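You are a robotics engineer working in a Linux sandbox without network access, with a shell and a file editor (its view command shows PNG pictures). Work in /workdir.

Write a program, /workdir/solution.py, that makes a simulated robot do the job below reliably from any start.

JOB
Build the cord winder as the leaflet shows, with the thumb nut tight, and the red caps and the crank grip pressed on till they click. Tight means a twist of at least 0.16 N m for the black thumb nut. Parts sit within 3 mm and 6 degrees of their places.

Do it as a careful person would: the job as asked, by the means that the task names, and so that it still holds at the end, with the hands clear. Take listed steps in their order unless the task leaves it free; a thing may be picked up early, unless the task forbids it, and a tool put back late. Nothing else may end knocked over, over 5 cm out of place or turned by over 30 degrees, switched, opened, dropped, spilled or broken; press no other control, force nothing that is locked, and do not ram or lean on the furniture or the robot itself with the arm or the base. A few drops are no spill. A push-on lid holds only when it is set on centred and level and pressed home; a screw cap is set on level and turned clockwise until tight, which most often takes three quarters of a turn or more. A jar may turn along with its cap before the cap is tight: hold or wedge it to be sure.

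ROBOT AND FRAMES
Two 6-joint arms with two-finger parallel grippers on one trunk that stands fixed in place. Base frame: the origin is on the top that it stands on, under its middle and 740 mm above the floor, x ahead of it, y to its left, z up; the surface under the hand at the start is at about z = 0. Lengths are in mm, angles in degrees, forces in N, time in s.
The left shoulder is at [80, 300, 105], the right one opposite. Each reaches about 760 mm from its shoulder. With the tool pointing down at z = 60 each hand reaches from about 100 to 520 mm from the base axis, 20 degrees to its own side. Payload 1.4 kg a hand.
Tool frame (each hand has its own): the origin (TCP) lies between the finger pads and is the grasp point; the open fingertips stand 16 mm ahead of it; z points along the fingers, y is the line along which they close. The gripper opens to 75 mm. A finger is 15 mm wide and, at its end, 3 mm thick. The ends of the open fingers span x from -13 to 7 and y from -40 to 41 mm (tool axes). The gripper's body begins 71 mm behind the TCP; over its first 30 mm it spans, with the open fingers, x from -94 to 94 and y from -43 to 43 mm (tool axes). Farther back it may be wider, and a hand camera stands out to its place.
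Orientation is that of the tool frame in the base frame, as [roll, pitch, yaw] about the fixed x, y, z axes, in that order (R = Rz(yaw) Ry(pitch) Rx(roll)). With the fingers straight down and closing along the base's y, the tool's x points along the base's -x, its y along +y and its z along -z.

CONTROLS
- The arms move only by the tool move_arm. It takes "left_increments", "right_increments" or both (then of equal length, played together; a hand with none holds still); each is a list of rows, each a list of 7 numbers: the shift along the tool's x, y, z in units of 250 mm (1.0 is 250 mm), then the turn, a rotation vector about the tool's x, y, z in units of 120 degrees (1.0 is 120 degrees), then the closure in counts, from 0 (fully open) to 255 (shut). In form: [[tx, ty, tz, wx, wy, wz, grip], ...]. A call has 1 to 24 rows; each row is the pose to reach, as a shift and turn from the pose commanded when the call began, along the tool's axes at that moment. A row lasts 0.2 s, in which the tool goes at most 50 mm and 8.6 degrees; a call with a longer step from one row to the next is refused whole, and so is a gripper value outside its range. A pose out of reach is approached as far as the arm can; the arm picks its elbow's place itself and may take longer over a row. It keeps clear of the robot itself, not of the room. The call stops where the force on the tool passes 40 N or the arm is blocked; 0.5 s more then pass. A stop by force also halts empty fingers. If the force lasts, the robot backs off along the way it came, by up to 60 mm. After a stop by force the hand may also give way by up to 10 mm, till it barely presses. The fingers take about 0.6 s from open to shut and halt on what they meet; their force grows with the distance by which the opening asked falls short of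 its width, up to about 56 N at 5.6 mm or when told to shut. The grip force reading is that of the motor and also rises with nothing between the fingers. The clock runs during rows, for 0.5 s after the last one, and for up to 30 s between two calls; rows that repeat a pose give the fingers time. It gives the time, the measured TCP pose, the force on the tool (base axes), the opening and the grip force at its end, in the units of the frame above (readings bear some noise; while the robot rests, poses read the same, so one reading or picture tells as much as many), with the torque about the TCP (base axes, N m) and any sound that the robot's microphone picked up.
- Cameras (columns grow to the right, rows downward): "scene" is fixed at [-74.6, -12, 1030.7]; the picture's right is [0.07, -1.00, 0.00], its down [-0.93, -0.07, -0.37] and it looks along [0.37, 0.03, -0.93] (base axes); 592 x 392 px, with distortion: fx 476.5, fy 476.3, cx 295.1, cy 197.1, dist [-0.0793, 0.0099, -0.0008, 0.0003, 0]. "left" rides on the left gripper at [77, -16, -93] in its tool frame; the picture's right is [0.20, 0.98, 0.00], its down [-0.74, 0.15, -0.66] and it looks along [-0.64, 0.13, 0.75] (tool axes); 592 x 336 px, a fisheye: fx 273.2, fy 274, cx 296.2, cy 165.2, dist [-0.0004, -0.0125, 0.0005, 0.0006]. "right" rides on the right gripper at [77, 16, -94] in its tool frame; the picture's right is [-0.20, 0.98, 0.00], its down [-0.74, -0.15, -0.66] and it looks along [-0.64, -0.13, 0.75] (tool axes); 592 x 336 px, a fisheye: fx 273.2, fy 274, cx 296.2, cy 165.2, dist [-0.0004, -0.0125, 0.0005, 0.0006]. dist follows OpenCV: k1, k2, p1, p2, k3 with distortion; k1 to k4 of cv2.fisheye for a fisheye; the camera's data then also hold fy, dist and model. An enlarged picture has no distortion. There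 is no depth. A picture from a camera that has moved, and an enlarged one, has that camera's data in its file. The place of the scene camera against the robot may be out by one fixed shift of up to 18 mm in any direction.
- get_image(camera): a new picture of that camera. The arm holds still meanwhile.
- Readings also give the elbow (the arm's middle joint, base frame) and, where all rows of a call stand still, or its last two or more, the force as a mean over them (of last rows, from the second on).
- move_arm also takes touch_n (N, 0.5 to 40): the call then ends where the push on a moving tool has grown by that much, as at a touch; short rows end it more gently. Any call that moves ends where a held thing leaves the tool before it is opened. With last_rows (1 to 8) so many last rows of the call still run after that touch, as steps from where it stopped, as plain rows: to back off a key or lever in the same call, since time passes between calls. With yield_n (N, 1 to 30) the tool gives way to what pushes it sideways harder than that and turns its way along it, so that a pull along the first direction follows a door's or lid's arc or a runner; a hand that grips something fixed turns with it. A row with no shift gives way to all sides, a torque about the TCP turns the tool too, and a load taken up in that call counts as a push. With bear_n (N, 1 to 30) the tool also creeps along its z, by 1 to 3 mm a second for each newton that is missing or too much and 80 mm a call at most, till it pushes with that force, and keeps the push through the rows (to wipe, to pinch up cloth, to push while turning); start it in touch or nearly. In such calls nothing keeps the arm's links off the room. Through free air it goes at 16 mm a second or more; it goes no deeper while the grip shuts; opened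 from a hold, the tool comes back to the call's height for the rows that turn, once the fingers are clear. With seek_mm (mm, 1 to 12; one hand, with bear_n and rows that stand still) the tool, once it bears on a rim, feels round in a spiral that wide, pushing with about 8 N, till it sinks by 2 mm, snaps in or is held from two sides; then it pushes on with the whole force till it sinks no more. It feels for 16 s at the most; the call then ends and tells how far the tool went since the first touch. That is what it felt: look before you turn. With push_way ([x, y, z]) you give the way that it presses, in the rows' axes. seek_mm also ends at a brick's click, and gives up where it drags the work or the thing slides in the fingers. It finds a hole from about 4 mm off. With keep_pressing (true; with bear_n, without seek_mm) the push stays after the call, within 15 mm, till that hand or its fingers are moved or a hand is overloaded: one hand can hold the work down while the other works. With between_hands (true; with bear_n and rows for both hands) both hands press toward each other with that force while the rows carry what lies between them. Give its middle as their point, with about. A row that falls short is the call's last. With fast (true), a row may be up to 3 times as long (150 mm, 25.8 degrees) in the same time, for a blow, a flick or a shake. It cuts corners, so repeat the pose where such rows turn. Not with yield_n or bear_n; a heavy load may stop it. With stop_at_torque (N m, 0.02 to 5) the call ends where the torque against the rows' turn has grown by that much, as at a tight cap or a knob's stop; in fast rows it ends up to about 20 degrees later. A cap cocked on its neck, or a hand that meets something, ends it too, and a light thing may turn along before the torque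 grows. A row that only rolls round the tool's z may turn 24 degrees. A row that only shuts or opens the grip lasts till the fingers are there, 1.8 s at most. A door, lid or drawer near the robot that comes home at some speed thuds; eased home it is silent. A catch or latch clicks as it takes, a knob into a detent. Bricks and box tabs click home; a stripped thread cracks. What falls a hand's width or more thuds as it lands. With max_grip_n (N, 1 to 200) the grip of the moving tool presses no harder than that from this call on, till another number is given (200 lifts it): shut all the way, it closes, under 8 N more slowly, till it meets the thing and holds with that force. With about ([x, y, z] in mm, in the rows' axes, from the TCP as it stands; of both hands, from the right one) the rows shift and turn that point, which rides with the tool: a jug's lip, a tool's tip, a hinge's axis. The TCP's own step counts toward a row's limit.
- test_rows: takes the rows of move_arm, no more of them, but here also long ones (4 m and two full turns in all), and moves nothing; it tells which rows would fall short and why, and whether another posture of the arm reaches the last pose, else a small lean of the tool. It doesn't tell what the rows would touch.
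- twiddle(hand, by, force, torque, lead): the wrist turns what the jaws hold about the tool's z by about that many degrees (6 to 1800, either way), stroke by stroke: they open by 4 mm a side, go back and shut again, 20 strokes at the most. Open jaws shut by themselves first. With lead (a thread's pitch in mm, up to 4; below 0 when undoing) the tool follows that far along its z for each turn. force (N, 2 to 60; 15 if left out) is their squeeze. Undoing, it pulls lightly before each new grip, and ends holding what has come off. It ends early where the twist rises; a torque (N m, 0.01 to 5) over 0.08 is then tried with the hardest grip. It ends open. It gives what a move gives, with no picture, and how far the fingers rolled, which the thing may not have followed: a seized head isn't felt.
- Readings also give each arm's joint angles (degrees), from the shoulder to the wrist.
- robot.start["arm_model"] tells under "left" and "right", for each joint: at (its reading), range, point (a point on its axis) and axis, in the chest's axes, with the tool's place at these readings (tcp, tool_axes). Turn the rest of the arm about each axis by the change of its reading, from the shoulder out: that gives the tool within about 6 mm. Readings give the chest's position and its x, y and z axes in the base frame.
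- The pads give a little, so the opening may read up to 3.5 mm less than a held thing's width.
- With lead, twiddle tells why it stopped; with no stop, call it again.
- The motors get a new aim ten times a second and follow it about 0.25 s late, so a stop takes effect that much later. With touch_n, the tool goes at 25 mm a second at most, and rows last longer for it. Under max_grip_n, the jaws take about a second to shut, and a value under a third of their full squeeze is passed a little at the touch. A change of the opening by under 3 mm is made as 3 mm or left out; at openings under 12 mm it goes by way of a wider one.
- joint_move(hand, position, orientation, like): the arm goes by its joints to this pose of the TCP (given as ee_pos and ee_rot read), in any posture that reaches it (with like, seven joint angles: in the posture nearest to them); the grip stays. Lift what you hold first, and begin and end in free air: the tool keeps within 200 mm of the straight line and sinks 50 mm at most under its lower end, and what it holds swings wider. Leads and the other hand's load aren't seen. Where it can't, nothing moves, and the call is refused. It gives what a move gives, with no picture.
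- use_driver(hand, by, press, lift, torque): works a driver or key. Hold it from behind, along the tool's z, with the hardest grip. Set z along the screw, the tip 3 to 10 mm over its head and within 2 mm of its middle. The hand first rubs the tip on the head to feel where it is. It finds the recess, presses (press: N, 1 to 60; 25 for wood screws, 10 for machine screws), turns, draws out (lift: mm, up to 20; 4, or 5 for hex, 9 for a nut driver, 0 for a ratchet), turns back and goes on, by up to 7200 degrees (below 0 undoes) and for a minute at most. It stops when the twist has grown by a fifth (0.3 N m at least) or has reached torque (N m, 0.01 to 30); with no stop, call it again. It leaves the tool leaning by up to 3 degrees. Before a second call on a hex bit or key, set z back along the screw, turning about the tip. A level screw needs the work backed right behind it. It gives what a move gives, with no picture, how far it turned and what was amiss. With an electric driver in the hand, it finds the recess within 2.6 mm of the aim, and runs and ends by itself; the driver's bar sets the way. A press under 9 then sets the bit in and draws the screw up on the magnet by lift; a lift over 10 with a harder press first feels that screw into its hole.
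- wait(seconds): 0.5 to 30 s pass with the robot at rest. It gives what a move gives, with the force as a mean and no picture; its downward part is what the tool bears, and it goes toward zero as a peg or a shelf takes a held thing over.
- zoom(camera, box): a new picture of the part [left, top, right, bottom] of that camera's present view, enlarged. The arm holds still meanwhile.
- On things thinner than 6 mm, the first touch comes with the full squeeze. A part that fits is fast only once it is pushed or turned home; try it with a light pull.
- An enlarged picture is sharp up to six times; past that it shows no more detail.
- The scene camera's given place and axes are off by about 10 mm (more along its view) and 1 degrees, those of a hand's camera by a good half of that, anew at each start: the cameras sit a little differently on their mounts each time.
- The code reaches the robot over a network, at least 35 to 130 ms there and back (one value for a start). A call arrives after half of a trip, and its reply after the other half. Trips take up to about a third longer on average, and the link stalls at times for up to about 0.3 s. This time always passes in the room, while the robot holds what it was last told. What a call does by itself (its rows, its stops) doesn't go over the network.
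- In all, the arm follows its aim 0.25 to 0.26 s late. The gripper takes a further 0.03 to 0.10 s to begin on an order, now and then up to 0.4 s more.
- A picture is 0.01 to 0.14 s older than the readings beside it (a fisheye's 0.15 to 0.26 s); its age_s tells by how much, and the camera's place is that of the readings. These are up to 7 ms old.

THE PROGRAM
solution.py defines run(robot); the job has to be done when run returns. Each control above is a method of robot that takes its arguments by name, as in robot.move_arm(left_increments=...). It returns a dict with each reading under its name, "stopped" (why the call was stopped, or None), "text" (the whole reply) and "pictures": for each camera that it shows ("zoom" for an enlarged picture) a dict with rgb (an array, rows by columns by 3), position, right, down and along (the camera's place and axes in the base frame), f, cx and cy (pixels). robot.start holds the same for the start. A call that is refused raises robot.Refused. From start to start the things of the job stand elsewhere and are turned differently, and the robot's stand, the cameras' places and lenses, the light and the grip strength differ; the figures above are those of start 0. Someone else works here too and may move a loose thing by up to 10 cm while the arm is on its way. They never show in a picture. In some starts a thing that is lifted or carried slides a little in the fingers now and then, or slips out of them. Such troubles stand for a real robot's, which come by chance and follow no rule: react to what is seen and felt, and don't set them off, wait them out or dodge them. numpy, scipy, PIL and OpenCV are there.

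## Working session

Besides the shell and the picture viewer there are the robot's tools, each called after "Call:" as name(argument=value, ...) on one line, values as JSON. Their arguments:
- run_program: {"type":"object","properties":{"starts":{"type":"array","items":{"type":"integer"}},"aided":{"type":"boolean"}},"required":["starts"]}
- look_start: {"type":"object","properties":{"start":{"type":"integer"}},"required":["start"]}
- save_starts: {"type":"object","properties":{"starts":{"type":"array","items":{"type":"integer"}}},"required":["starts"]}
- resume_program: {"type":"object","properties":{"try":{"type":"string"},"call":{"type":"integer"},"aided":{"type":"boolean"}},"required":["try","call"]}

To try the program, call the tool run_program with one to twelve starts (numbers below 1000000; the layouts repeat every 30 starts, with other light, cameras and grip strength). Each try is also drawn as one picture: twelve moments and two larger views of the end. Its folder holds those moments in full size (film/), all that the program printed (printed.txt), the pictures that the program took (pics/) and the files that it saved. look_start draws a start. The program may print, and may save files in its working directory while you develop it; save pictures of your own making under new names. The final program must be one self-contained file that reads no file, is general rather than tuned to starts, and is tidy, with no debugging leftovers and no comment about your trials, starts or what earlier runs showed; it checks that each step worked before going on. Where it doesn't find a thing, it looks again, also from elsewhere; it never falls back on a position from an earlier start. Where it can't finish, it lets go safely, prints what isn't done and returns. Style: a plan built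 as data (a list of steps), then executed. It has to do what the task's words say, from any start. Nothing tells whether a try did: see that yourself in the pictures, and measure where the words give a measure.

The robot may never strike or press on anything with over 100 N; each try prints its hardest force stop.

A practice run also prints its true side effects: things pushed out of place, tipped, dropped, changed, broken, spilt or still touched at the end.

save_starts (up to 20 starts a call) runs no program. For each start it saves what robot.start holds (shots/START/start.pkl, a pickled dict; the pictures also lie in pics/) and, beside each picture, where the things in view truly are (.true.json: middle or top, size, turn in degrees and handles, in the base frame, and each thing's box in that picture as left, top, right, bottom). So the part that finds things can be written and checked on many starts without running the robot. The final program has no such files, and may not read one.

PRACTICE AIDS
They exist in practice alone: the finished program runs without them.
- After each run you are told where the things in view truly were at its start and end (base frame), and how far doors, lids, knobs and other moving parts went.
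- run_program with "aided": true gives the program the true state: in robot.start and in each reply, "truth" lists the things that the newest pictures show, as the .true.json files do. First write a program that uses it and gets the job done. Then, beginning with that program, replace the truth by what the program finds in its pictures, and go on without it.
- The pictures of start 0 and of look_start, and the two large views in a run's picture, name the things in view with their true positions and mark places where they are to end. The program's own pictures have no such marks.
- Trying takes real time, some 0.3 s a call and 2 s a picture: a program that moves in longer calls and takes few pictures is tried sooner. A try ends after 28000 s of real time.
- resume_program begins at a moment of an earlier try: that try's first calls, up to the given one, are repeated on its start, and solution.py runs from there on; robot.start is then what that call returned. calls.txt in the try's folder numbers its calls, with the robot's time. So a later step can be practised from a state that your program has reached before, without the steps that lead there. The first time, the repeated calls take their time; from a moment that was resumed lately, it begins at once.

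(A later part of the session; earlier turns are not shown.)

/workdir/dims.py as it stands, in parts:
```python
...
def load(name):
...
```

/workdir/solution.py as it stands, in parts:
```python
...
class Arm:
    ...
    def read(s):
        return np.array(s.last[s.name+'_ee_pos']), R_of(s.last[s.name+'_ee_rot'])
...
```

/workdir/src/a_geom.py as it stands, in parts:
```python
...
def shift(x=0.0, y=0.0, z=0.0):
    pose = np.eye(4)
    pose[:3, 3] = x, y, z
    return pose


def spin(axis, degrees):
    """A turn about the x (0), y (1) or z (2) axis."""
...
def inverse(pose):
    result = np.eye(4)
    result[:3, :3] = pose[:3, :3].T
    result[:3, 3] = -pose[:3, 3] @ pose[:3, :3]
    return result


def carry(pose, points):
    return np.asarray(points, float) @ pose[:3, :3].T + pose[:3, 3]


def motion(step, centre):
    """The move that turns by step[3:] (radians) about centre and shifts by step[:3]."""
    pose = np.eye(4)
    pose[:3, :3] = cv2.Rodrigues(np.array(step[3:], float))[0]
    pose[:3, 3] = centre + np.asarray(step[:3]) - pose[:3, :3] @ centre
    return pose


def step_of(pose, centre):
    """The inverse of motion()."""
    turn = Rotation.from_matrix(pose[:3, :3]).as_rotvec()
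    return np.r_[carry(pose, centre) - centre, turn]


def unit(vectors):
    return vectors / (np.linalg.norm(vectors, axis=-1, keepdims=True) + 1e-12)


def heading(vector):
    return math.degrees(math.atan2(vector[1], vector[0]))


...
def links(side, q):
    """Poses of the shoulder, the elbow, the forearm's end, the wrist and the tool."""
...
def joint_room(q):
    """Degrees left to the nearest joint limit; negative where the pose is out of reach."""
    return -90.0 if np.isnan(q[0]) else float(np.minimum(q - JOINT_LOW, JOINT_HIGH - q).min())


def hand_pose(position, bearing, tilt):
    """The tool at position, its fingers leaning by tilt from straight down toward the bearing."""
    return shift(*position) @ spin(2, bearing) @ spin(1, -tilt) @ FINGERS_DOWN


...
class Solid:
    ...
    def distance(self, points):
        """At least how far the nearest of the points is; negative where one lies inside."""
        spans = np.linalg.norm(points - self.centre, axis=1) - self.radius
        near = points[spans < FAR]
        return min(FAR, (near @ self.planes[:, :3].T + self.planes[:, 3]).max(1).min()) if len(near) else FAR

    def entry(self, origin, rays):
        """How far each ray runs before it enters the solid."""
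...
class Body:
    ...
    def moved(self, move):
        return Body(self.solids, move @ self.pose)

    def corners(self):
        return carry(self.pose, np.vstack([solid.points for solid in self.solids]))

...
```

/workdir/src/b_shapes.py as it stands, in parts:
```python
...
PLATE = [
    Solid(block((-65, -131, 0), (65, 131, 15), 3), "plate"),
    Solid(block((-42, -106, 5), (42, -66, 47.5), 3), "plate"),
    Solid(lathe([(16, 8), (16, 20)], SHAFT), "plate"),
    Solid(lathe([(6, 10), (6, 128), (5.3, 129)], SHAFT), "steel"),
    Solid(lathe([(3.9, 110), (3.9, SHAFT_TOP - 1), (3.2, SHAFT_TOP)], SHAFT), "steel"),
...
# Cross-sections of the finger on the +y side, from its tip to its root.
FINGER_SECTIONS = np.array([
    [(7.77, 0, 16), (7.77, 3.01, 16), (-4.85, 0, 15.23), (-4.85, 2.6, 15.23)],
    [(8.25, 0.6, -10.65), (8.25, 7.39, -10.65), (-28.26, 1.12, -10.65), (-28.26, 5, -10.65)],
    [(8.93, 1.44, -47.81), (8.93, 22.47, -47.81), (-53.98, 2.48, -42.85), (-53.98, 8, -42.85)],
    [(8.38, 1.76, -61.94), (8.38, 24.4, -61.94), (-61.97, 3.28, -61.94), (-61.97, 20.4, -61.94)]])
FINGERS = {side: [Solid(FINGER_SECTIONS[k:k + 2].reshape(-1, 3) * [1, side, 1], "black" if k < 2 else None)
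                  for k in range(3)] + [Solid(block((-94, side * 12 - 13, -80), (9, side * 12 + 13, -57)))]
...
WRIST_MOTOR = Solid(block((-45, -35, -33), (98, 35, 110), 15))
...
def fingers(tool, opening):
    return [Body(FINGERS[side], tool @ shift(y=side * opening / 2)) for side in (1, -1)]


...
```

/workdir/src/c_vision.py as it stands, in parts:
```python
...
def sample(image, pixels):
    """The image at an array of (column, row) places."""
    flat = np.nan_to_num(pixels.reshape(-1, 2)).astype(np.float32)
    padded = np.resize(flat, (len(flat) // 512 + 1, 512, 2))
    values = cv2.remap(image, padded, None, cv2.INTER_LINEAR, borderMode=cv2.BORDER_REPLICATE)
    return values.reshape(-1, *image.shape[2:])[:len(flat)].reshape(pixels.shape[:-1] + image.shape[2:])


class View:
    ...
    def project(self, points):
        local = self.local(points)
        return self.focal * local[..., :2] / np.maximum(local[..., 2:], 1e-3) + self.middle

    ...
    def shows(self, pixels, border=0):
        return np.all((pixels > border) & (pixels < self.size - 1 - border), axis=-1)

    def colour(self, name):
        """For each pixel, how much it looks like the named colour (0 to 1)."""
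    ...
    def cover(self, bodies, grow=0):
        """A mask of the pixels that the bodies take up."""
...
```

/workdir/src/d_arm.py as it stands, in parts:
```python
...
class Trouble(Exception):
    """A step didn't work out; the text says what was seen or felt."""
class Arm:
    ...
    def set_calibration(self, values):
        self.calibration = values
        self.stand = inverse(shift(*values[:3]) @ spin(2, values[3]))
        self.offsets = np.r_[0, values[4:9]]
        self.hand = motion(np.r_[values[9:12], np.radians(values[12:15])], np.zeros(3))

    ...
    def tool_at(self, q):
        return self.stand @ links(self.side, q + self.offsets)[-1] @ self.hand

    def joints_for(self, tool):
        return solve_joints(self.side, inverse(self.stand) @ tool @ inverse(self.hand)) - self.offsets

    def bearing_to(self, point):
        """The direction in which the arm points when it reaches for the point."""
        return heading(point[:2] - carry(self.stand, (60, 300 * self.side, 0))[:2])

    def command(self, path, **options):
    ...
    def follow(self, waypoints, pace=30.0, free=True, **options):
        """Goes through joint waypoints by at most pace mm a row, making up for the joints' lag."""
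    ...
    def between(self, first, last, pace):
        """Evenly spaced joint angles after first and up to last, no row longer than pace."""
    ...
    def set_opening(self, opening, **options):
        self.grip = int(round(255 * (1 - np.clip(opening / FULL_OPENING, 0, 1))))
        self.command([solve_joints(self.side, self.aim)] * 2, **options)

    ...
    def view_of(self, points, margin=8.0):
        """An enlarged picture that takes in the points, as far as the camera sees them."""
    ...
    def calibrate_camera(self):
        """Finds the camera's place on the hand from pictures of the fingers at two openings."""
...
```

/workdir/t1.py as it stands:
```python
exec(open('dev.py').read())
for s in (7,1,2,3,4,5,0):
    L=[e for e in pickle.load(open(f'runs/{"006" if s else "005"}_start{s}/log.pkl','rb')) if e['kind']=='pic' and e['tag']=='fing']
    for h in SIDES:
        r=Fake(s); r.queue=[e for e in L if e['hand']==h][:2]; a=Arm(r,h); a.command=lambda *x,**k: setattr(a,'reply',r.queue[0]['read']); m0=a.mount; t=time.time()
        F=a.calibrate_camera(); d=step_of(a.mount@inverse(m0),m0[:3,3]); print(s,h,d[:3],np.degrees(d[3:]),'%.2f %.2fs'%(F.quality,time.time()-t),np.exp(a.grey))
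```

```bash
cd /workdir && python3 - <<'E'
exec(open('dev.py').read())
C=motion([2.6,0,0.3,0,np.radians(-0.42),0],np.array([77,0,-93.]))
S=carry(inverse(C),FINGER_SECTIONS.reshape(-1,3)).reshape(4,4,3); S[...,2]-=S[0,0,2]-16
txt='FINGER_SECTIONS = np.array([\n'+',\n'.join('    ['+', '.join('(%g, %g, %g)'%tuple(np.round(p,2)+0.) for p in sec)+']' for sec in S)+'])\n'
print(txt)
s=open('src/b_shapes.py').read(); a=s.index('FINGER_SECTIONS = '); b=s.index('FINGERS = ')
open('src/b_shapes.py','w').write(s[:a]+txt+s[b:])
E
cat > src/e_table.py <<'E'


# ------------------------------------------------------------------ what is on the table

class Part(Body):
    """A loose part; fitted tells whether it is in its place on the winder."""

    def __init__(self, kind, pose):
        super().__init__(kind.solids, pose)
        self.kind, self.fitted = kind, False

    @property
    def middle(self):
        return carry(self.pose, (0, 0, self.kind.height / 2))


class Table:
    """The things that are known to be there."""

    def __init__(self):
        self.plate, self.leaflet, self.parts = None, None, []

    def bodies(self, but=()):
        return [body for body in (self.plate, self.leaflet, *self.parts) if body and body not in but]

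    def cloud(self, but=()):
        return np.vstack([np.empty((0, 3))] + [body.cloud() for body in self.bodies(but)])


# ------------------------------------------------------------------ finding a way

TRAVEL_FLOOR, TRAVEL_ROOM = 68.0, 14.0


def hand_bodies(arm, tool, opening):
    return fingers(tool, opening) + [Body(arm.solids, tool)]


def clearance(arm, q, opening, cloud, load=None):
    """How near the hand at these joint angles, with a load (in the tool's frame), comes to the cloud."""
    tool = arm.tool_at(q)
    bodies = hand_bodies(arm, tool, opening) + ([load.moved(tool)] if load else [])
    bodies.append(Body([WRIST_MOTOR], arm.stand @ links(arm.side, q + arm.offsets)[3]))
    cloud = cloud[np.abs(cloud[:, :2] - tool[:2, 3]).max(1) < 230]
    room = FAR
    for body in bodies:
        lowest = min(carry(body.pose, solid.points)[:, 2].min() for solid in body.solids)
        points = carry(inverse(body.pose), cloud[cloud[:, 2] > lowest - FAR])
        room = min(room, *(solid.distance(points) for solid in body.solids))
    return room


def lowest_point(arm, q, opening, load=None):
    tool = arm.tool_at(q)
    return min(body.corners()[:, 2].min()
               for body in hand_bodies(arm, tool, opening) + ([load.moved(tool)] if load else []))


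def leaning_out(arm, tool):
    """Joint angles for the tool, leaned outward as far as the wrist's range makes it necessary."""
    bearing = math.radians(arm.bearing_to(tool[:3, 3]))
    axis = np.array([math.sin(bearing), -math.cos(bearing), 0])
    for extra in np.radians(np.arange(0, 50, 2)):
        q = arm.joints_for(motion(np.r_[0, 0, 0, axis * extra], tool[:3, 3]) @ tool)
        if joint_room(q) > 0:
            return q
    return None


def route(arm, goal, cloud):
    """Joint waypoints to the goal that keep clear of things: up, over and down, as low as will do."""
    start, end = arm.joints, arm.joints_for(goal)
    if joint_room(end) < -2:
        raise Trouble(f"the {arm.name} arm can't reach there")
    ends = [arm.tool, goal]
    rooms = [min(TRAVEL_ROOM, clearance(arm, q, arm.opening, cloud, arm.load) - 3) for q in (start, end)]

    def rise(tool, height):
        return [leaning_out(arm, shift(z=z - tool[2, 3]) @ tool)
                for z in np.linspace(tool[2, 3], height, int(max(height - tool[2, 3], 0) / 20 + 1.9))[1:]]

    def shortfall(q, wanted):
        return wanted - clearance(arm, q, arm.opening, cloud, arm.load)

    best = None
    for height in np.arange(min(tool[2, 3] for tool in ends), 290, 20):
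        up, down = rise(ends[0], height), rise(ends[1], height)
        if any(q is None for q in up + down):
            break
        first, last = ([start] + up)[-1], ([end] + down)[-1]
        over = [first] + arm.between(first, last, 15.0)
        faults = [shortfall(q, rooms[0]) for q in up] + [shortfall(q, rooms[1]) for q in down]
        for q in over:
            way = [np.linalg.norm(arm.tool_at(q)[:2, 3] - tool[:2, 3]) for tool in ends]
            faults.append(shortfall(q, min(TRAVEL_ROOM, *(room + 0.2 * far for room, far in zip(rooms, way)))))
            if min(way) > 25:
                faults.append(TRAVEL_FLOOR - lowest_point(arm, q, arm.opening, arm.load))
        if best is None or max(faults) < best[0]:
            best = max(faults), up + ([end] + down)[::-1]
        if best[0] <= 0:
            break
    if best is None or best[0] > TRAVEL_ROOM - 5:
        raise Trouble(f"there is no free way for the {arm.name} arm")
    return best[1]


def travel(arm, table, goal, but=()):
    if not arm.follow(route(arm, goal, table.cloud(but)), pace=22.0 if arm.load else 38.0):
        raise Trouble(f"the {arm.name} arm was stopped on its way: {arm.reply['stopped']}")


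def lookout(arm, point, swing, tilt, height):
    """A pose within reach from which the camera sees the point below the fingertips."""
    for tilt in range(tilt, 60, 3):
        tool = hand_pose((0, 0, height), arm.bearing_to(np.array(point)) + swing, tilt)
        camera = (tool @ arm.mount)[:3, 3]
        sight = tool[:3, :3] @ unit(np.array([-0.42, arm.side * 0.1, 1]))
        tool = shift(*(np.array(point) - camera - sight * (point[2] - camera[2]) / sight[2])) @ tool
        if joint_room(arm.joints_for(tool)) > 1:
            return tool
    raise Trouble(f"the {arm.name} arm can't get a view of that place")


# ------------------------------------------------------------------ calibrating an arm on the plate

WIDE_BOX = (128, 0, 464, 336)
# Where to look for the plate (robot's frame, for the left arm), and the views of it that fix the
# arm's calibration: (swing, tilt, height).
PLATE_GUESSES = [(330, -30, 15), (330, 120, 15), (330, -170, 15), (220, 0, 15)]
PLATE_VIEWS = [(0, 22, 185), (-35, 25, 185), (35, 25, 185), (0, 42, 175), (15, 30, 235), (-15, 12, 175)]


def spot_plate(view):
    """The plate's rough pose in a view that shows most of it, else None."""
    seen = view.cover(view.hand, 6) == 0
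    evidence = (seen * (view.colour("plate") * (1 - view.colour("green")) - 0.4)).astype(np.float32)
    cells = np.stack(np.meshgrid(np.arange(-100, 101) * 4.0, np.arange(-100, 101) * 4.0, [18.0]), -1)[:, :, 0]
    best = (0.25, None)
    for yaw in range(-90, 90, 4):
        frame = shift(300) @ spin(2, yaw)
        pixels = view.project(carry(frame, cells))
        score = cv2.blur(sample(evidence, pixels) * view.shows(pixels), (33, 65), borderType=cv2.BORDER_CONSTANT)
        if score.max() > best[0]:
            row, column = np.unravel_index(score.argmax(), score.shape)
            best = score.max(), frame @ shift(*cells[row, column, :2])
    return best[1]


def fit_plate(view, pose, spread, colour_windows):
    fit = Fit([(view, [Body(PLATE, pose)], view.hand)], pose[:3, 3], spread, colour_windows)
    return fit, fit.move @ pose


def solve_arm(arm, sights):
    """Calibrates the arm so that the cameras' poses agree with the sights of the plate.

    A sight holds joint angles, the camera's pose as seen from the plate and that pose's weight.
    """
    def misfit(values):
        arm.set_calibration(values)
        errors = [weight @ step_of(arm.tool_at(q) @ arm.mount @ inverse(camera), camera[:3, 3])
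                  for q, camera, weight in sights]
        return np.r_[np.ravel(errors), (values - usual) / CALIBRATION_SPREAD]

    usual = np.r_[arm.calibration[:2], 0, arm.calibration[3], np.zeros(11)]
    arm.set_calibration(least_squares(misfit, arm.calibration, loss="soft_l1", max_nfev=30).x)


def sight_of(q, view, fit, pose):
    """What a fit of the plate tells about the camera that took the view."""
    lever = np.eye(6)
    lever[:3, 3:] = np.cross(view.camera[:3, 3] - pose[:3, 3], np.eye(3))
    lever = np.kron(np.eye(2), pose[:3, :3].T) @ lever
    doubt = lever @ np.linalg.inv(fit.information / 20 + 1e-6 * np.eye(6)) @ lever.T
    doubt += np.diag(np.r_[[0.8] * 3, np.radians([0.15] * 3)] ** 2)
    return q, inverse(pose) @ view.camera, np.linalg.inv(np.linalg.cholesky(doubt))


def find_plate(arm):
    """Ties the arm's frame to the plate with one view."""
    for x, y, z in PLATE_GUESSES:
        travel(arm, Table(), lookout(arm, (x, y * arm.side, z), 0, 35, 195))
        view = arm.view(WIDE_BOX)
        pose = spot_plate(view)
        if pose is None:
            continue
        fits = [fit_plate(view, pose @ spin(2, turn), [25, 25, 20, 5, 5, 6], (40, 30, 22, 15, 10, 7, 5))
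                for turn in (0, 180)]
        fit, pose = max(fits, key=lambda pair: pair[0].quality)
        if fit.quality > 0.45:
            sight = sight_of(arm.joints, view, fit, pose)
            arm.set_calibration(np.r_[pose[:2, 3], 0, heading(pose[:2, 0]), np.zeros(11)])
            solve_arm(arm, [sight])
            return [(arm.joints, view)], [sight]
    raise Trouble(f"the {arm.name} camera doesn't find the base plate")


def retaken(arm, q, view):
    """The view with its camera and hand where the arm's present calibration puts them."""
    move = arm.tool_at(q) @ arm.mount @ inverse(view.camera)
    view.camera, view.hand = move @ view.camera, [body.moved(move) for body in view.hand]
    return view


def calibrate_arm(arm, table):
    """Finds where the arm stands from the plate and how far its joints are off; gives the views."""
    shots, sights = find_plate(arm)
    table.plate = Body(PLATE, np.eye(4))
    for swing, tilt, height in PLATE_VIEWS:
        travel(arm, table, lookout(arm, (0, 0, 20), swing * arm.side, tilt, height))
        view = arm.view_of(table.plate.corners(), 20)
        shots.append((arm.joints, view))
        fit, pose = fit_plate(view, np.eye(4), [10, 10, 10, 2, 2, 2], (30, 20, 14, 9, 6))
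        if fit.quality > 0.45:
            sights.append(sight_of(arm.joints, view, fit, pose))
            solve_arm(arm, sights)
    for _ in range(2):
        fits = [(q, view, *fit_plate(retaken(arm, q, view), np.eye(4), [1, 1, 1, 0.2, 0.2, 0.2], (6,)))
                for q, view in shots]
        sights = [sight_of(*entry) for entry in fits if entry[2].quality > 0.5]
        if len(sights) < 4:
            raise Trouble(f"the {arm.name} arm's views of the plate don't agree")
        solve_arm(arm, sights)
    return [retaken(arm, q, view) for q, view in shots]
E
cat > harness.py <<'E'

# ---- dev harness
import pickle as _pk, time as _tm, traceback as _tb, sys as _sys
np.set_printoptions(precision=2, suppress=True, linewidth=200)
class _Rec:
    def __init__(s, robot):
        s._r = robot; s.start = robot.start; s.Refused = robot.Refused; s.calls = []; s.truth = None; s.t = 0
        s.f = open('rec.pkl', 'wb'); _pk.dump(('start', {}, robot.start), s.f); s.n = 0
    def __getattr__(s, name):
        def call(**kw):
            r = getattr(s._r, name)(**kw); s.n += 1; s.t = r.get('t', s.t)
            q = dict(r)
            if q.get('pictures'):
                q['pictures'] = {k: {**p, 'rgb': cv2.imencode('.png', p['rgb'], [cv2.IMWRITE_PNG_COMPRESSION, 1])[1].tobytes()} for k, p in q['pictures'].items()}
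            _pk.dump((name, kw, q), s.f); s.f.flush()
            if r.get('truth'): s.truth = r['truth']
            return r
        return call
_out = open('out.txt', 'w'); REC = None
def dbg(*a):
    print('[%d %.0f]' % (REC.n, REC.t) if REC else '', *a, file=_out, flush=True)
_run = run
def run(robot):
    global REC
    REC = _Rec(robot); t = _tm.time()
    try: _run(REC)
    except Exception:
        dbg(_tb.format_exc()); print(_tb.format_exc()[-600:])
    dbg('real time', _tm.time() - t)
E
cat > build.sh <<'E'
#!/bin/bash
# build.sh [extra files...]: library + extras + harness
cd /workdir && cat src/*.py "$@" harness.py > solution.py && python3 -m py_compile solution.py
E
chmod +x build.sh; cat >> dev.py <<'E'
def records(run):
    out=[]
    with open(glob.glob(f'/workdir/runs/{run}*/rec.pkl')[0],'rb') as f:
        while True:
            try: out.append(pickle.load(f))
            except EOFError: return out
def decode(r):
    r=dict(r)
    if r.get('pictures'): r['pictures']={k:{**p,'rgb':cv2.imdecode(np.frombuffer(p['rgb'],np.uint8),1) if isinstance(p['rgb'],bytes) else p['rgb']} for k,p in r['pictures'].items()}
    return r
class End(BaseException): pass
class Replay:
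    class Refused(Exception): pass
    def __init__(s,run,stop=None): s.rec=records(run); s.start=s.rec[0][2]; s.n=0; s.t=0; s.stop=stop or len(s.rec)-1; s.truth=None
    def __getattr__(s,name):
        def call(**kw):
            if s.n>=s.stop: raise End()
            s.n+=1; nm,k,r=s.rec[s.n]
            if nm!=name: print('replay diverges at',s.n,nm,name); raise End()
            s.t=r.get('t',s.t); return decode(r)
        return call
def dbg(*a): print(*a)
E
cat > x1.py <<'E'

def run(robot):
    table = Table(); arms = [Arm(robot, n) for n in SIDES]
    for arm in arms:
        travel(arm, table, hand_pose((300, 380 * arm.side, 150), 25 * arm.side, 8))
        f = arm.calibrate_camera(); dbg(arm.name, 'fingers', f.quality)
    for arm in arms:
        arm.set_opening(0)
        views = calibrate_arm(arm, table); dbg(arm.name, arm.calibration, arm.bias)
        for p, swing, tilt in (((130, 90, 0), 0, 30), ((150, 210, 0), 0, 25), ((130, 340, 0), 0, 20), ((-70, 290, 0), 0, 5)):
            p = (p[0], p[1] * arm.side + 30, 0)
            goal = lookout(arm, p, swing, tilt, 180); travel(arm, table, goal); arm.view(WIDE_BOX)
            dbg(goal[:3, 3], arm.tool[:3, 3] - goal[:3, 3], arm.joints - arm.joints_for(goal))
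        travel(arm, table, hand_pose((-80, 330 * arm.side + 58, 170), 15 * arm.side, 10))
E
./build.sh x1.py && python3 t1.py | head -4
```

```text
FINGER_SECTIONS = np.array([
    [(5.97, 0, 16), (5.97, 3.01, 16), (-6.66, 0, 15.32), (-6.66, 2.6, 15.32)],
    [(6.25, 0.6, -10.65), (6.25, 7.39, -10.65), (-30.26, 1.12, -10.39), (-30.26, 5, -10.39)],
    [(6.66, 1.44, -47.82), (6.66, 22.47, -47.82), (-56.21, 2.48, -42.4), (-56.21, 8, -42.4)],
    [(6.01, 1.76, -61.94), (6.01, 24.4, -61.94), (-64.34, 3.28, -61.43), (-64.34, 20.4, -61.43)]])

7 left [-12.32   2.72  15.59] [-0.11  0.05 -0.2 ] 0.84 0.08s [150.2  158.59 154.03]
7 right [-2.51 -1.92 -4.01] [-0.17 -0.21 -0.52] 0.81 0.08s [171.16 167.75 159.77]
1 left [ 5.22  1.03 -4.92] [ 0.77 -0.07 -0.42] 0.81 0.07s [140.27 144.22 141.21]
1 right [-2.93 -0.03  0.89] [-0.7  -0.09  0.32] 0.82 0.08s [145.08 145.41 140.82]
```

Call:
run_program(starts=[0,3,7])

```text
start 0: the program ran to its end; ended at 47 s after 45 calls; force stops 0; side effects: none; picture: runs/009_start0/film.png
truly, at the start (base frame, mm): orange disc middle [220.0, 218.0, 16.0], turned -95.0 degrees; yellow disc middle [274.0, -310.0, 14.0], turned -92.0 degrees; white ring middle [504.0, 40.0, 5.0], turned -77.0 degrees; white ring middle [461.0, -28.0, 5.0], turned -55.0 degrees; blue peg middle [336.0, 276.0, 31.0], turned -78.0 degrees; blue peg middle [398.0, 213.0, 31.0], turned -121.0 degrees; blue peg middle [463.0, 133.0, 31.0], turned -80.0 degrees; blue peg middle [529.0, 298.0, 31.0], turned -121.0 degrees; blue peg middle [468.0, 241.0, 31.0], turned -53.0 degrees; blue peg middle [410.0, 148.0, 31.0], turned -58.0 degrees; grey roller middle [446.0, -265.0, 15.0], turned -83.0 degrees; grey roller middle [469.0, -324.0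, 15.0], turned -93.0 degrees; black thumb nut middle [450.0, -116.0, 9.0], turned -111.0 degrees; green crank grip middle [506.0, -93.0, 20.0], turned -108.0 degrees; red cap middle [415.0, -338.0, 8.0], turned -60.0 degrees; red cap middle [530.0, -189.0, 8.0], turned -108.0 degrees
truly, at the end (base frame, mm): orange disc middle [220.0, 218.0, 16.0], turned -95.0 degrees; yellow disc middle [274.0, -310.0, 14.0], turned -92.0 degrees; white ring middle [504.0, 40.0, 5.0], turned -77.0 degrees; white ring middle [461.0, -28.0, 5.0], turned -55.0 degrees; blue peg middle [336.0, 276.0, 31.0], turned -78.0 degrees; blue peg middle [398.0, 213.0, 31.0], turned -121.0 degrees; blue peg middle [463.0, 133.0, 31.0], turned -80.0 degrees; blue peg middle [529.0, 298.0, 31.0], turned -121.0 degrees; blue peg middle [468.0, 241.0, 31.0], turned -53.0 degrees; blue peg middle [410.0, 148.0, 31.0], turned -58.0 degrees; grey roller middle [446.0, -265.0, 15.0], turned -83.0 degrees; grey roller middle [469.0, -324.0, 15.0], turned -93.0 degrees; black thumb nut middle [450.0, -116.0, 9.0], turned -111.0 degrees; green crank grip middle [506.0, -93.0, 20.0], turned -108.0 degrees; red cap middle [415.0, -338.0, 8.0], turned -60.0 degrees; red cap middle [530.0, -189.0, 8.0], turned -108.0 degrees
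 call last):
  File "solution.py", line 1008, in run
    try: _run(REC)
         ~~~~^^^^^
  File "solution.py", line 977, in run
    views = calibrate_arm(arm, table); dbg(arm.name, arm.calibration, arm.bias)
  File "solution.py", line 954, in calibrate_arm
    travel(arm, table, lookout(arm, (0, 0, 20), swing * arm.side, tilt, height))
                       ~~~~~~~^^^^^^^^^^^^^^^^^^^^^^^^^^^^^^^^^^^^^^^^^^^^^^^^^
  File "solution.py", line 865, in lookout
    raise Trouble(f"the {arm.name} arm can't get a view of that place")
<run_path>.Trouble: the right arm can't get a view of that place

start 3: the program ran to its end; ended at 32 s after 31 calls; force stops 0; side effects: none; picture: runs/009_start3/film.png
truly, at the start (base frame, mm): orange disc middle [305.0, 232.0, 16.0], turned -71.0 degrees; yellow disc middle [264.0, -313.0, 14.0], turned -104.0 degrees; white ring middle [505.0, 41.0, 5.0], turned -77.0 degrees; white ring middle [459.0, -36.0, 5.0], turned -69.0 degrees; blue peg middle [445.0, 257.0, 31.0], turned -69.0 degrees; blue peg middle [464.0, 182.0, 31.0], turned -79.0 degrees; blue peg middle [353.0, 108.0, 31.0], turned -89.0 degrees; blue peg middle [435.0, 315.0, 31.0], turned -118.0 degrees; blue peg middle [449.0, 140.0, 31.0], turned -120.0 degrees; blue peg middle [490.0, 143.0, 31.0], turned -79.0 degrees; grey roller middle [404.0, -234.0, 15.0], turned -107.0 degrees; grey roller middle [574.0, -259.0, 15.0], turned -58.0 degrees; black thumb nut middle [489.0, -100.0, 9.0], turned -56.0 degrees; green crank grip middle [506.0, -31.0, 20.0], turned -94.0 degrees; red cap middle [451.0, -171.0, 8.0], turned -114.0 degrees; red cap middle [519.0, -336.0, 8.0], turned -86.0 degrees
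truly, at the end (base frame, mm): orange disc middle [305.0, 232.0, 16.0], turned -71.0 degrees; yellow disc middle [264.0, -313.0, 14.0], turned -104.0 degrees; white ring middle [505.0, 41.0, 5.0], turned -77.0 degrees; white ring middle [459.0, -36.0, 5.0], turned -69.0 degrees; blue peg middle [445.0, 257.0, 31.0], turned -69.0 degrees; blue peg middle [464.0, 182.0, 31.0], turned -79.0 degrees; blue peg middle [353.0, 108.0, 31.0], turned -89.0 degrees; blue peg middle [435.0, 315.0, 31.0], turned -118.0 degrees; blue peg middle [449.0, 140.0, 31.0], turned -120.0 degrees; blue peg middle [490.0, 143.0, 31.0], turned -79.0 degrees; grey roller middle [404.0, -234.0, 15.0], turned -107.0 degrees; grey roller middle [574.0, -259.0, 15.0], turned -58.0 degrees; black thumb nut middle [489.0, -100.0, 9.0], turned -56.0 degrees; green crank grip middle [506.0, -31.0, 20.0], turned -94.0 degrees; red cap middle [451.0, -171.0, 8.0], turned -114.0 degrees; red cap middle [519.0, -336.0, 8.0], turned -86.0 degrees
Traceback (most recent call last):
  File "solution.py", line 1008, in run
    try: _run(REC)
         ~~~~^^^^^
  File "solution.py", line 980, in run
    goal = lookout(arm, p, swing, tilt, 180); travel(arm, table, goal); arm.view(WIDE_BOX)
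  File "solution.py", line 865, in lookout
    raise Trouble(f"the {arm.name} arm can't get a view of that place")
<run_path>.Trouble: the left arm can't get a view of that place

start 7: the program ran to its end; ended at 32 s after 31 calls; force stops 0; side effects: none; picture: runs/009_start7/film.png
truly, at the start (base frame, mm): orange disc middle [230.0, 218.0, 16.0], turned -119.0 degrees; yellow disc middle [254.0, -323.0, 14.0], turned -57.0 degrees; white ring middle [463.0, 82.0, 5.0], turned -100.0 degrees; white ring middle [438.0, 28.0, 5.0], turned -69.0 degrees; blue peg middle [382.0, 240.0, 31.0], turned -80.0 degrees; blue peg middle [377.0, 185.0, 31.0], turned -121.0 degrees; blue peg middle [366.0, 125.0, 31.0], turned -86.0 degrees; blue peg middle [550.0, 237.0, 31.0], turned -79.0 degrees; blue peg middle [508.0, 226.0, 31.0], turned -86.0 degrees; blue peg middle [450.0, 133.0, 31.0], turned -91.0 degrees; grey roller middle [406.0, -243.0, 15.0], turned -126.0 degrees; grey roller middle [438.0, -314.0, 15.0], turned -113.0 degrees; black thumb nut middle [480.0, -76.0, 9.0], turned -100.0 degrees; green crank grip middle [464.0, -126.0, 20.0], turned -90.0 degrees; red cap middle [480.0, -244.0, 8.0], turned -58.0 degrees; red cap middle [385.0, -305.0, 8.0], turned -105.0 degrees
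truly, at the end (base frame, mm): orange disc middle [230.0, 218.0, 16.0], turned -119.0 degrees; yellow disc middle [254.0, -323.0, 14.0], turned -57.0 degrees; white ring middle [463.0, 82.0, 5.0], turned -100.0 degrees; white ring middle [438.0, 28.0, 5.0], turned -69.0 degrees; blue peg middle [382.0, 240.0, 31.0], turned -80.0 degrees; blue peg middle [377.0, 185.0, 31.0], turned -121.0 degrees; blue peg middle [366.0, 125.0, 31.0], turned -86.0 degrees; blue peg middle [550.0, 237.0, 31.0], turned -79.0 degrees; blue peg middle [508.0, 226.0, 31.0], turned -86.0 degrees; blue peg middle [450.0, 133.0, 31.0], turned -91.0 degrees; grey roller middle [406.0, -243.0, 15.0], turned -126.0 degrees; grey roller middle [438.0, -314.0, 15.0], turned -113.0 degrees; black thumb nut middle [480.0, -76.0, 9.0], turned -100.0 degrees; green crank grip middle [464.0, -126.0, 20.0], turned -90.0 degrees; red cap middle [480.0, -244.0, 8.0], turned -58.0 degrees; red cap middle [385.0, -305.0, 8.0], turned -105.0 degrees
Traceback (most recent call last):
  File "solution.py", line 1008, in run
    try: _run(REC)
         ~~~~^^^^^
  File "solution.py", line 980, in run
    goal = lookout(arm, p, swing, tilt, 180); travel(arm, table, goal); arm.view(WIDE_BOX)
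  File "solution.py", line 865, in lookout
    raise Trouble(f"the {arm.name} arm can't get a view of that place")
<run_path>.Trouble: the left arm can't get a view of that place
```

```bash
cd /workdir && cat runs/009_start*/out.txt
```

```text
[5 4] left fingers 0.8612836438923396
[10 8] right fingers 0.8413926499032882
[25 25] left [325.15 -59.36   0.63   0.4    0.37   0.04   3.3    1.41   3.66   0.45   0.82  -1.14  -0.67   0.31  -0.1 ] [ 0.31  0.29 -0.77  0.56  0.11  0.22]
[27 28] [-29.66 203.65 180.  ] [-0.89 -0.88  0.38] [ 0.35  0.34 -0.47  0.54  0.25  0.28]
[29 29] [  6.13 271.58 180.  ] [-1.02 -0.49 -1.72] [ 0.16 -0.3   0.66 -0.42 -0.02 -0.11]
[31 30] [ 10.75 358.6  180.  ] [-0.22  0.    0.31] [ 0.02 -0.06 -0.01  0.04 -0.08 -0.44]
[33 32] [-136.86  327.68  180.  ] [-2.32 -3.34  3.39] [ 1.22 -0.17 -0.74  0.75  0.01  1.39]
[45 47] Traceback (most recent call last):
  File "solution.py", line 1008, in run
    try: _run(REC)
         ~~~~^^^^^
  File "solution.py", line 977, in run
    views = calibrate_arm(arm, table); dbg(arm.name, arm.calibration, arm.bias)
  File "solution.py", line 954, in calibrate_arm
    travel(arm, table, lookout(arm, (0, 0, 20), swing * arm.side, tilt, height))
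                       ~~~~~~~^^^^^^^^^^^^^^^^^^^^^^^^^^^^^^^^^^^^^^^^^^^^^^^^^
  File "solution.py", line 865, in lookout
    raise Trouble(f"the {arm.name} arm can't get a view of that place")
<run_path>.Trouble: the right arm can't get a view of that place

[45 47] real time 35.44756531715393
[5 4] left fingers 0.8021276595744681
[10 8] right fingers 0.8099173553719008
[25 26] left [332.72 -55.5   -0.23   0.83  -0.05   0.24   1.15   1.77  -0.08   0.63  -0.46  -1.45  -0.62   0.1    0.02] [ 0.19  0.5  -0.44  0.03  0.1   0.18]
[27 29] [-26.9  190.68 180.  ] [ 1.87 -4.85 -0.92] [ 0.67  0.82 -0.41 -0.48  0.34  0.44]
[29 30] [ 11.41 260.45 180.  ] [ 0.27 -0.49 -1.52] [ 0.2   0.26  0.06 -0.07  0.24  0.07]
[31 32] [ 18.4  350.01 180.  ] [1.59 0.7  1.61] [-0.17  0.46 -0.81  0.4  -0.1  -0.25]
[31 32] Traceback (most recent call last):
  File "solution.py", line 1008, in run
    try: _run(REC)
         ~~~~^^^^^
  File "solution.py", line 980, in run
    goal = lookout(arm, p, swing, tilt, 180); travel(arm, table, goal); arm.view(WIDE_BOX)
  File "solution.py", line 865, in lookout
    raise Trouble(f"the {arm.name} arm can't get a view of that place")
<run_path>.Trouble: the left arm can't get a view of that place

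[31 32] real time 24.17082929611206
[5 4] left fingers 0.8397790055248618
[10 8] right fingers 0.811623246492986
[25 26] left [332.69 -57.38   1.02  -0.19   0.3   -0.19   1.18   0.98  -1.87   0.16   0.92  -2.39  -0.39   0.15   0.  ] [ 0.01  0.46 -0.75  0.45  0.05  0.05]
[27 29] [-40.23 197.77 180.  ] [ 0.35 -0.94  0.42] [ 0.11  0.47 -0.54  0.38 -0.    0.01]
[29 31] [ -1.66 264.28 180.  ] [ 0.13  0.53 -1.12] [-0.17 -0.14  0.4  -0.35 -0.12 -0.05]
[31 32] [  5.86 350.64 180.  ] [1.52 0.93 1.18] [-0.11  0.42 -0.65  0.28  0.08 -0.26]
[31 32] Traceback (most recent call last):
  File "solution.py", line 1008, in run
    try: _run(REC)
         ~~~~^^^^^
  File "solution.py", line 980, in run
    goal = lookout(arm, p, swing, tilt, 180); travel(arm, table, goal); arm.view(WIDE_BOX)
  File "solution.py", line 865, in lookout
    raise Trouble(f"the {arm.name} arm can't get a view of that place")
<run_path>.Trouble: the left arm can't get a view of that place

[31 32] real time 24.058443069458008
```

```bash
cd /workdir && python3 - <<'E'
s=open('src/e_table.py').read()
a=s.index('def lookout'); b=s.index('# ------------------------------------------------------------------ calibrating')
s=s[:a]+'''def lookout(arm, point, swing, tilt, height):
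    """A pose within reach, as near to the wanted one as can be, with the point in view below the fingertips."""
    changes = [(more, up) for more in range(-45, 31, 3) for up in range(-60, 31, 10) if height + up >= 120]
    for more, up in sorted(changes, key=lambda change: abs(change[0]) + abs(change[1]) / 2):
        tool = hand_pose((0, 0, height + up), arm.bearing_to(np.array(point)) + swing, tilt + more)
        camera = (tool @ arm.mount)[:3, 3]
        sight = tool[:3, :3] @ unit(np.array([-0.42, arm.side * 0.1, 1]))
        tool = shift(*(np.array(point) - camera - sight * (point[2] - camera[2]) / sight[2])) @ tool
        if sight[2] < -0.3 and joint_room(arm.joints_for(tool)) > 1 and arm.reach_to(tool[:3, 3]) > 165:
            return tool
    raise Trouble(f"the {arm.name} arm can't get a view of that place")


'''+s[b:]
open('src/e_table.py','w').write(s)
s=open('src/d_arm.py').read()
s=s.replace('''        return heading(point[:2] - carry(self.stand, (60, 300 * self.side, 0))[:2])
''','''        return heading(point[:2] - self.foot)

    def reach_to(self, point):
        return np.linalg.norm(point[:2] - self.foot)
''').replace('''        self.offsets = np.r_[0''','''        self.foot = carry(self.stand, (60, 300 * self.side, 0))[:2]
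        self.offsets = np.r_[0''')
open('src/d_arm.py','w').write(s)
E
./build.sh x1.py
```

```text
(no output)
```

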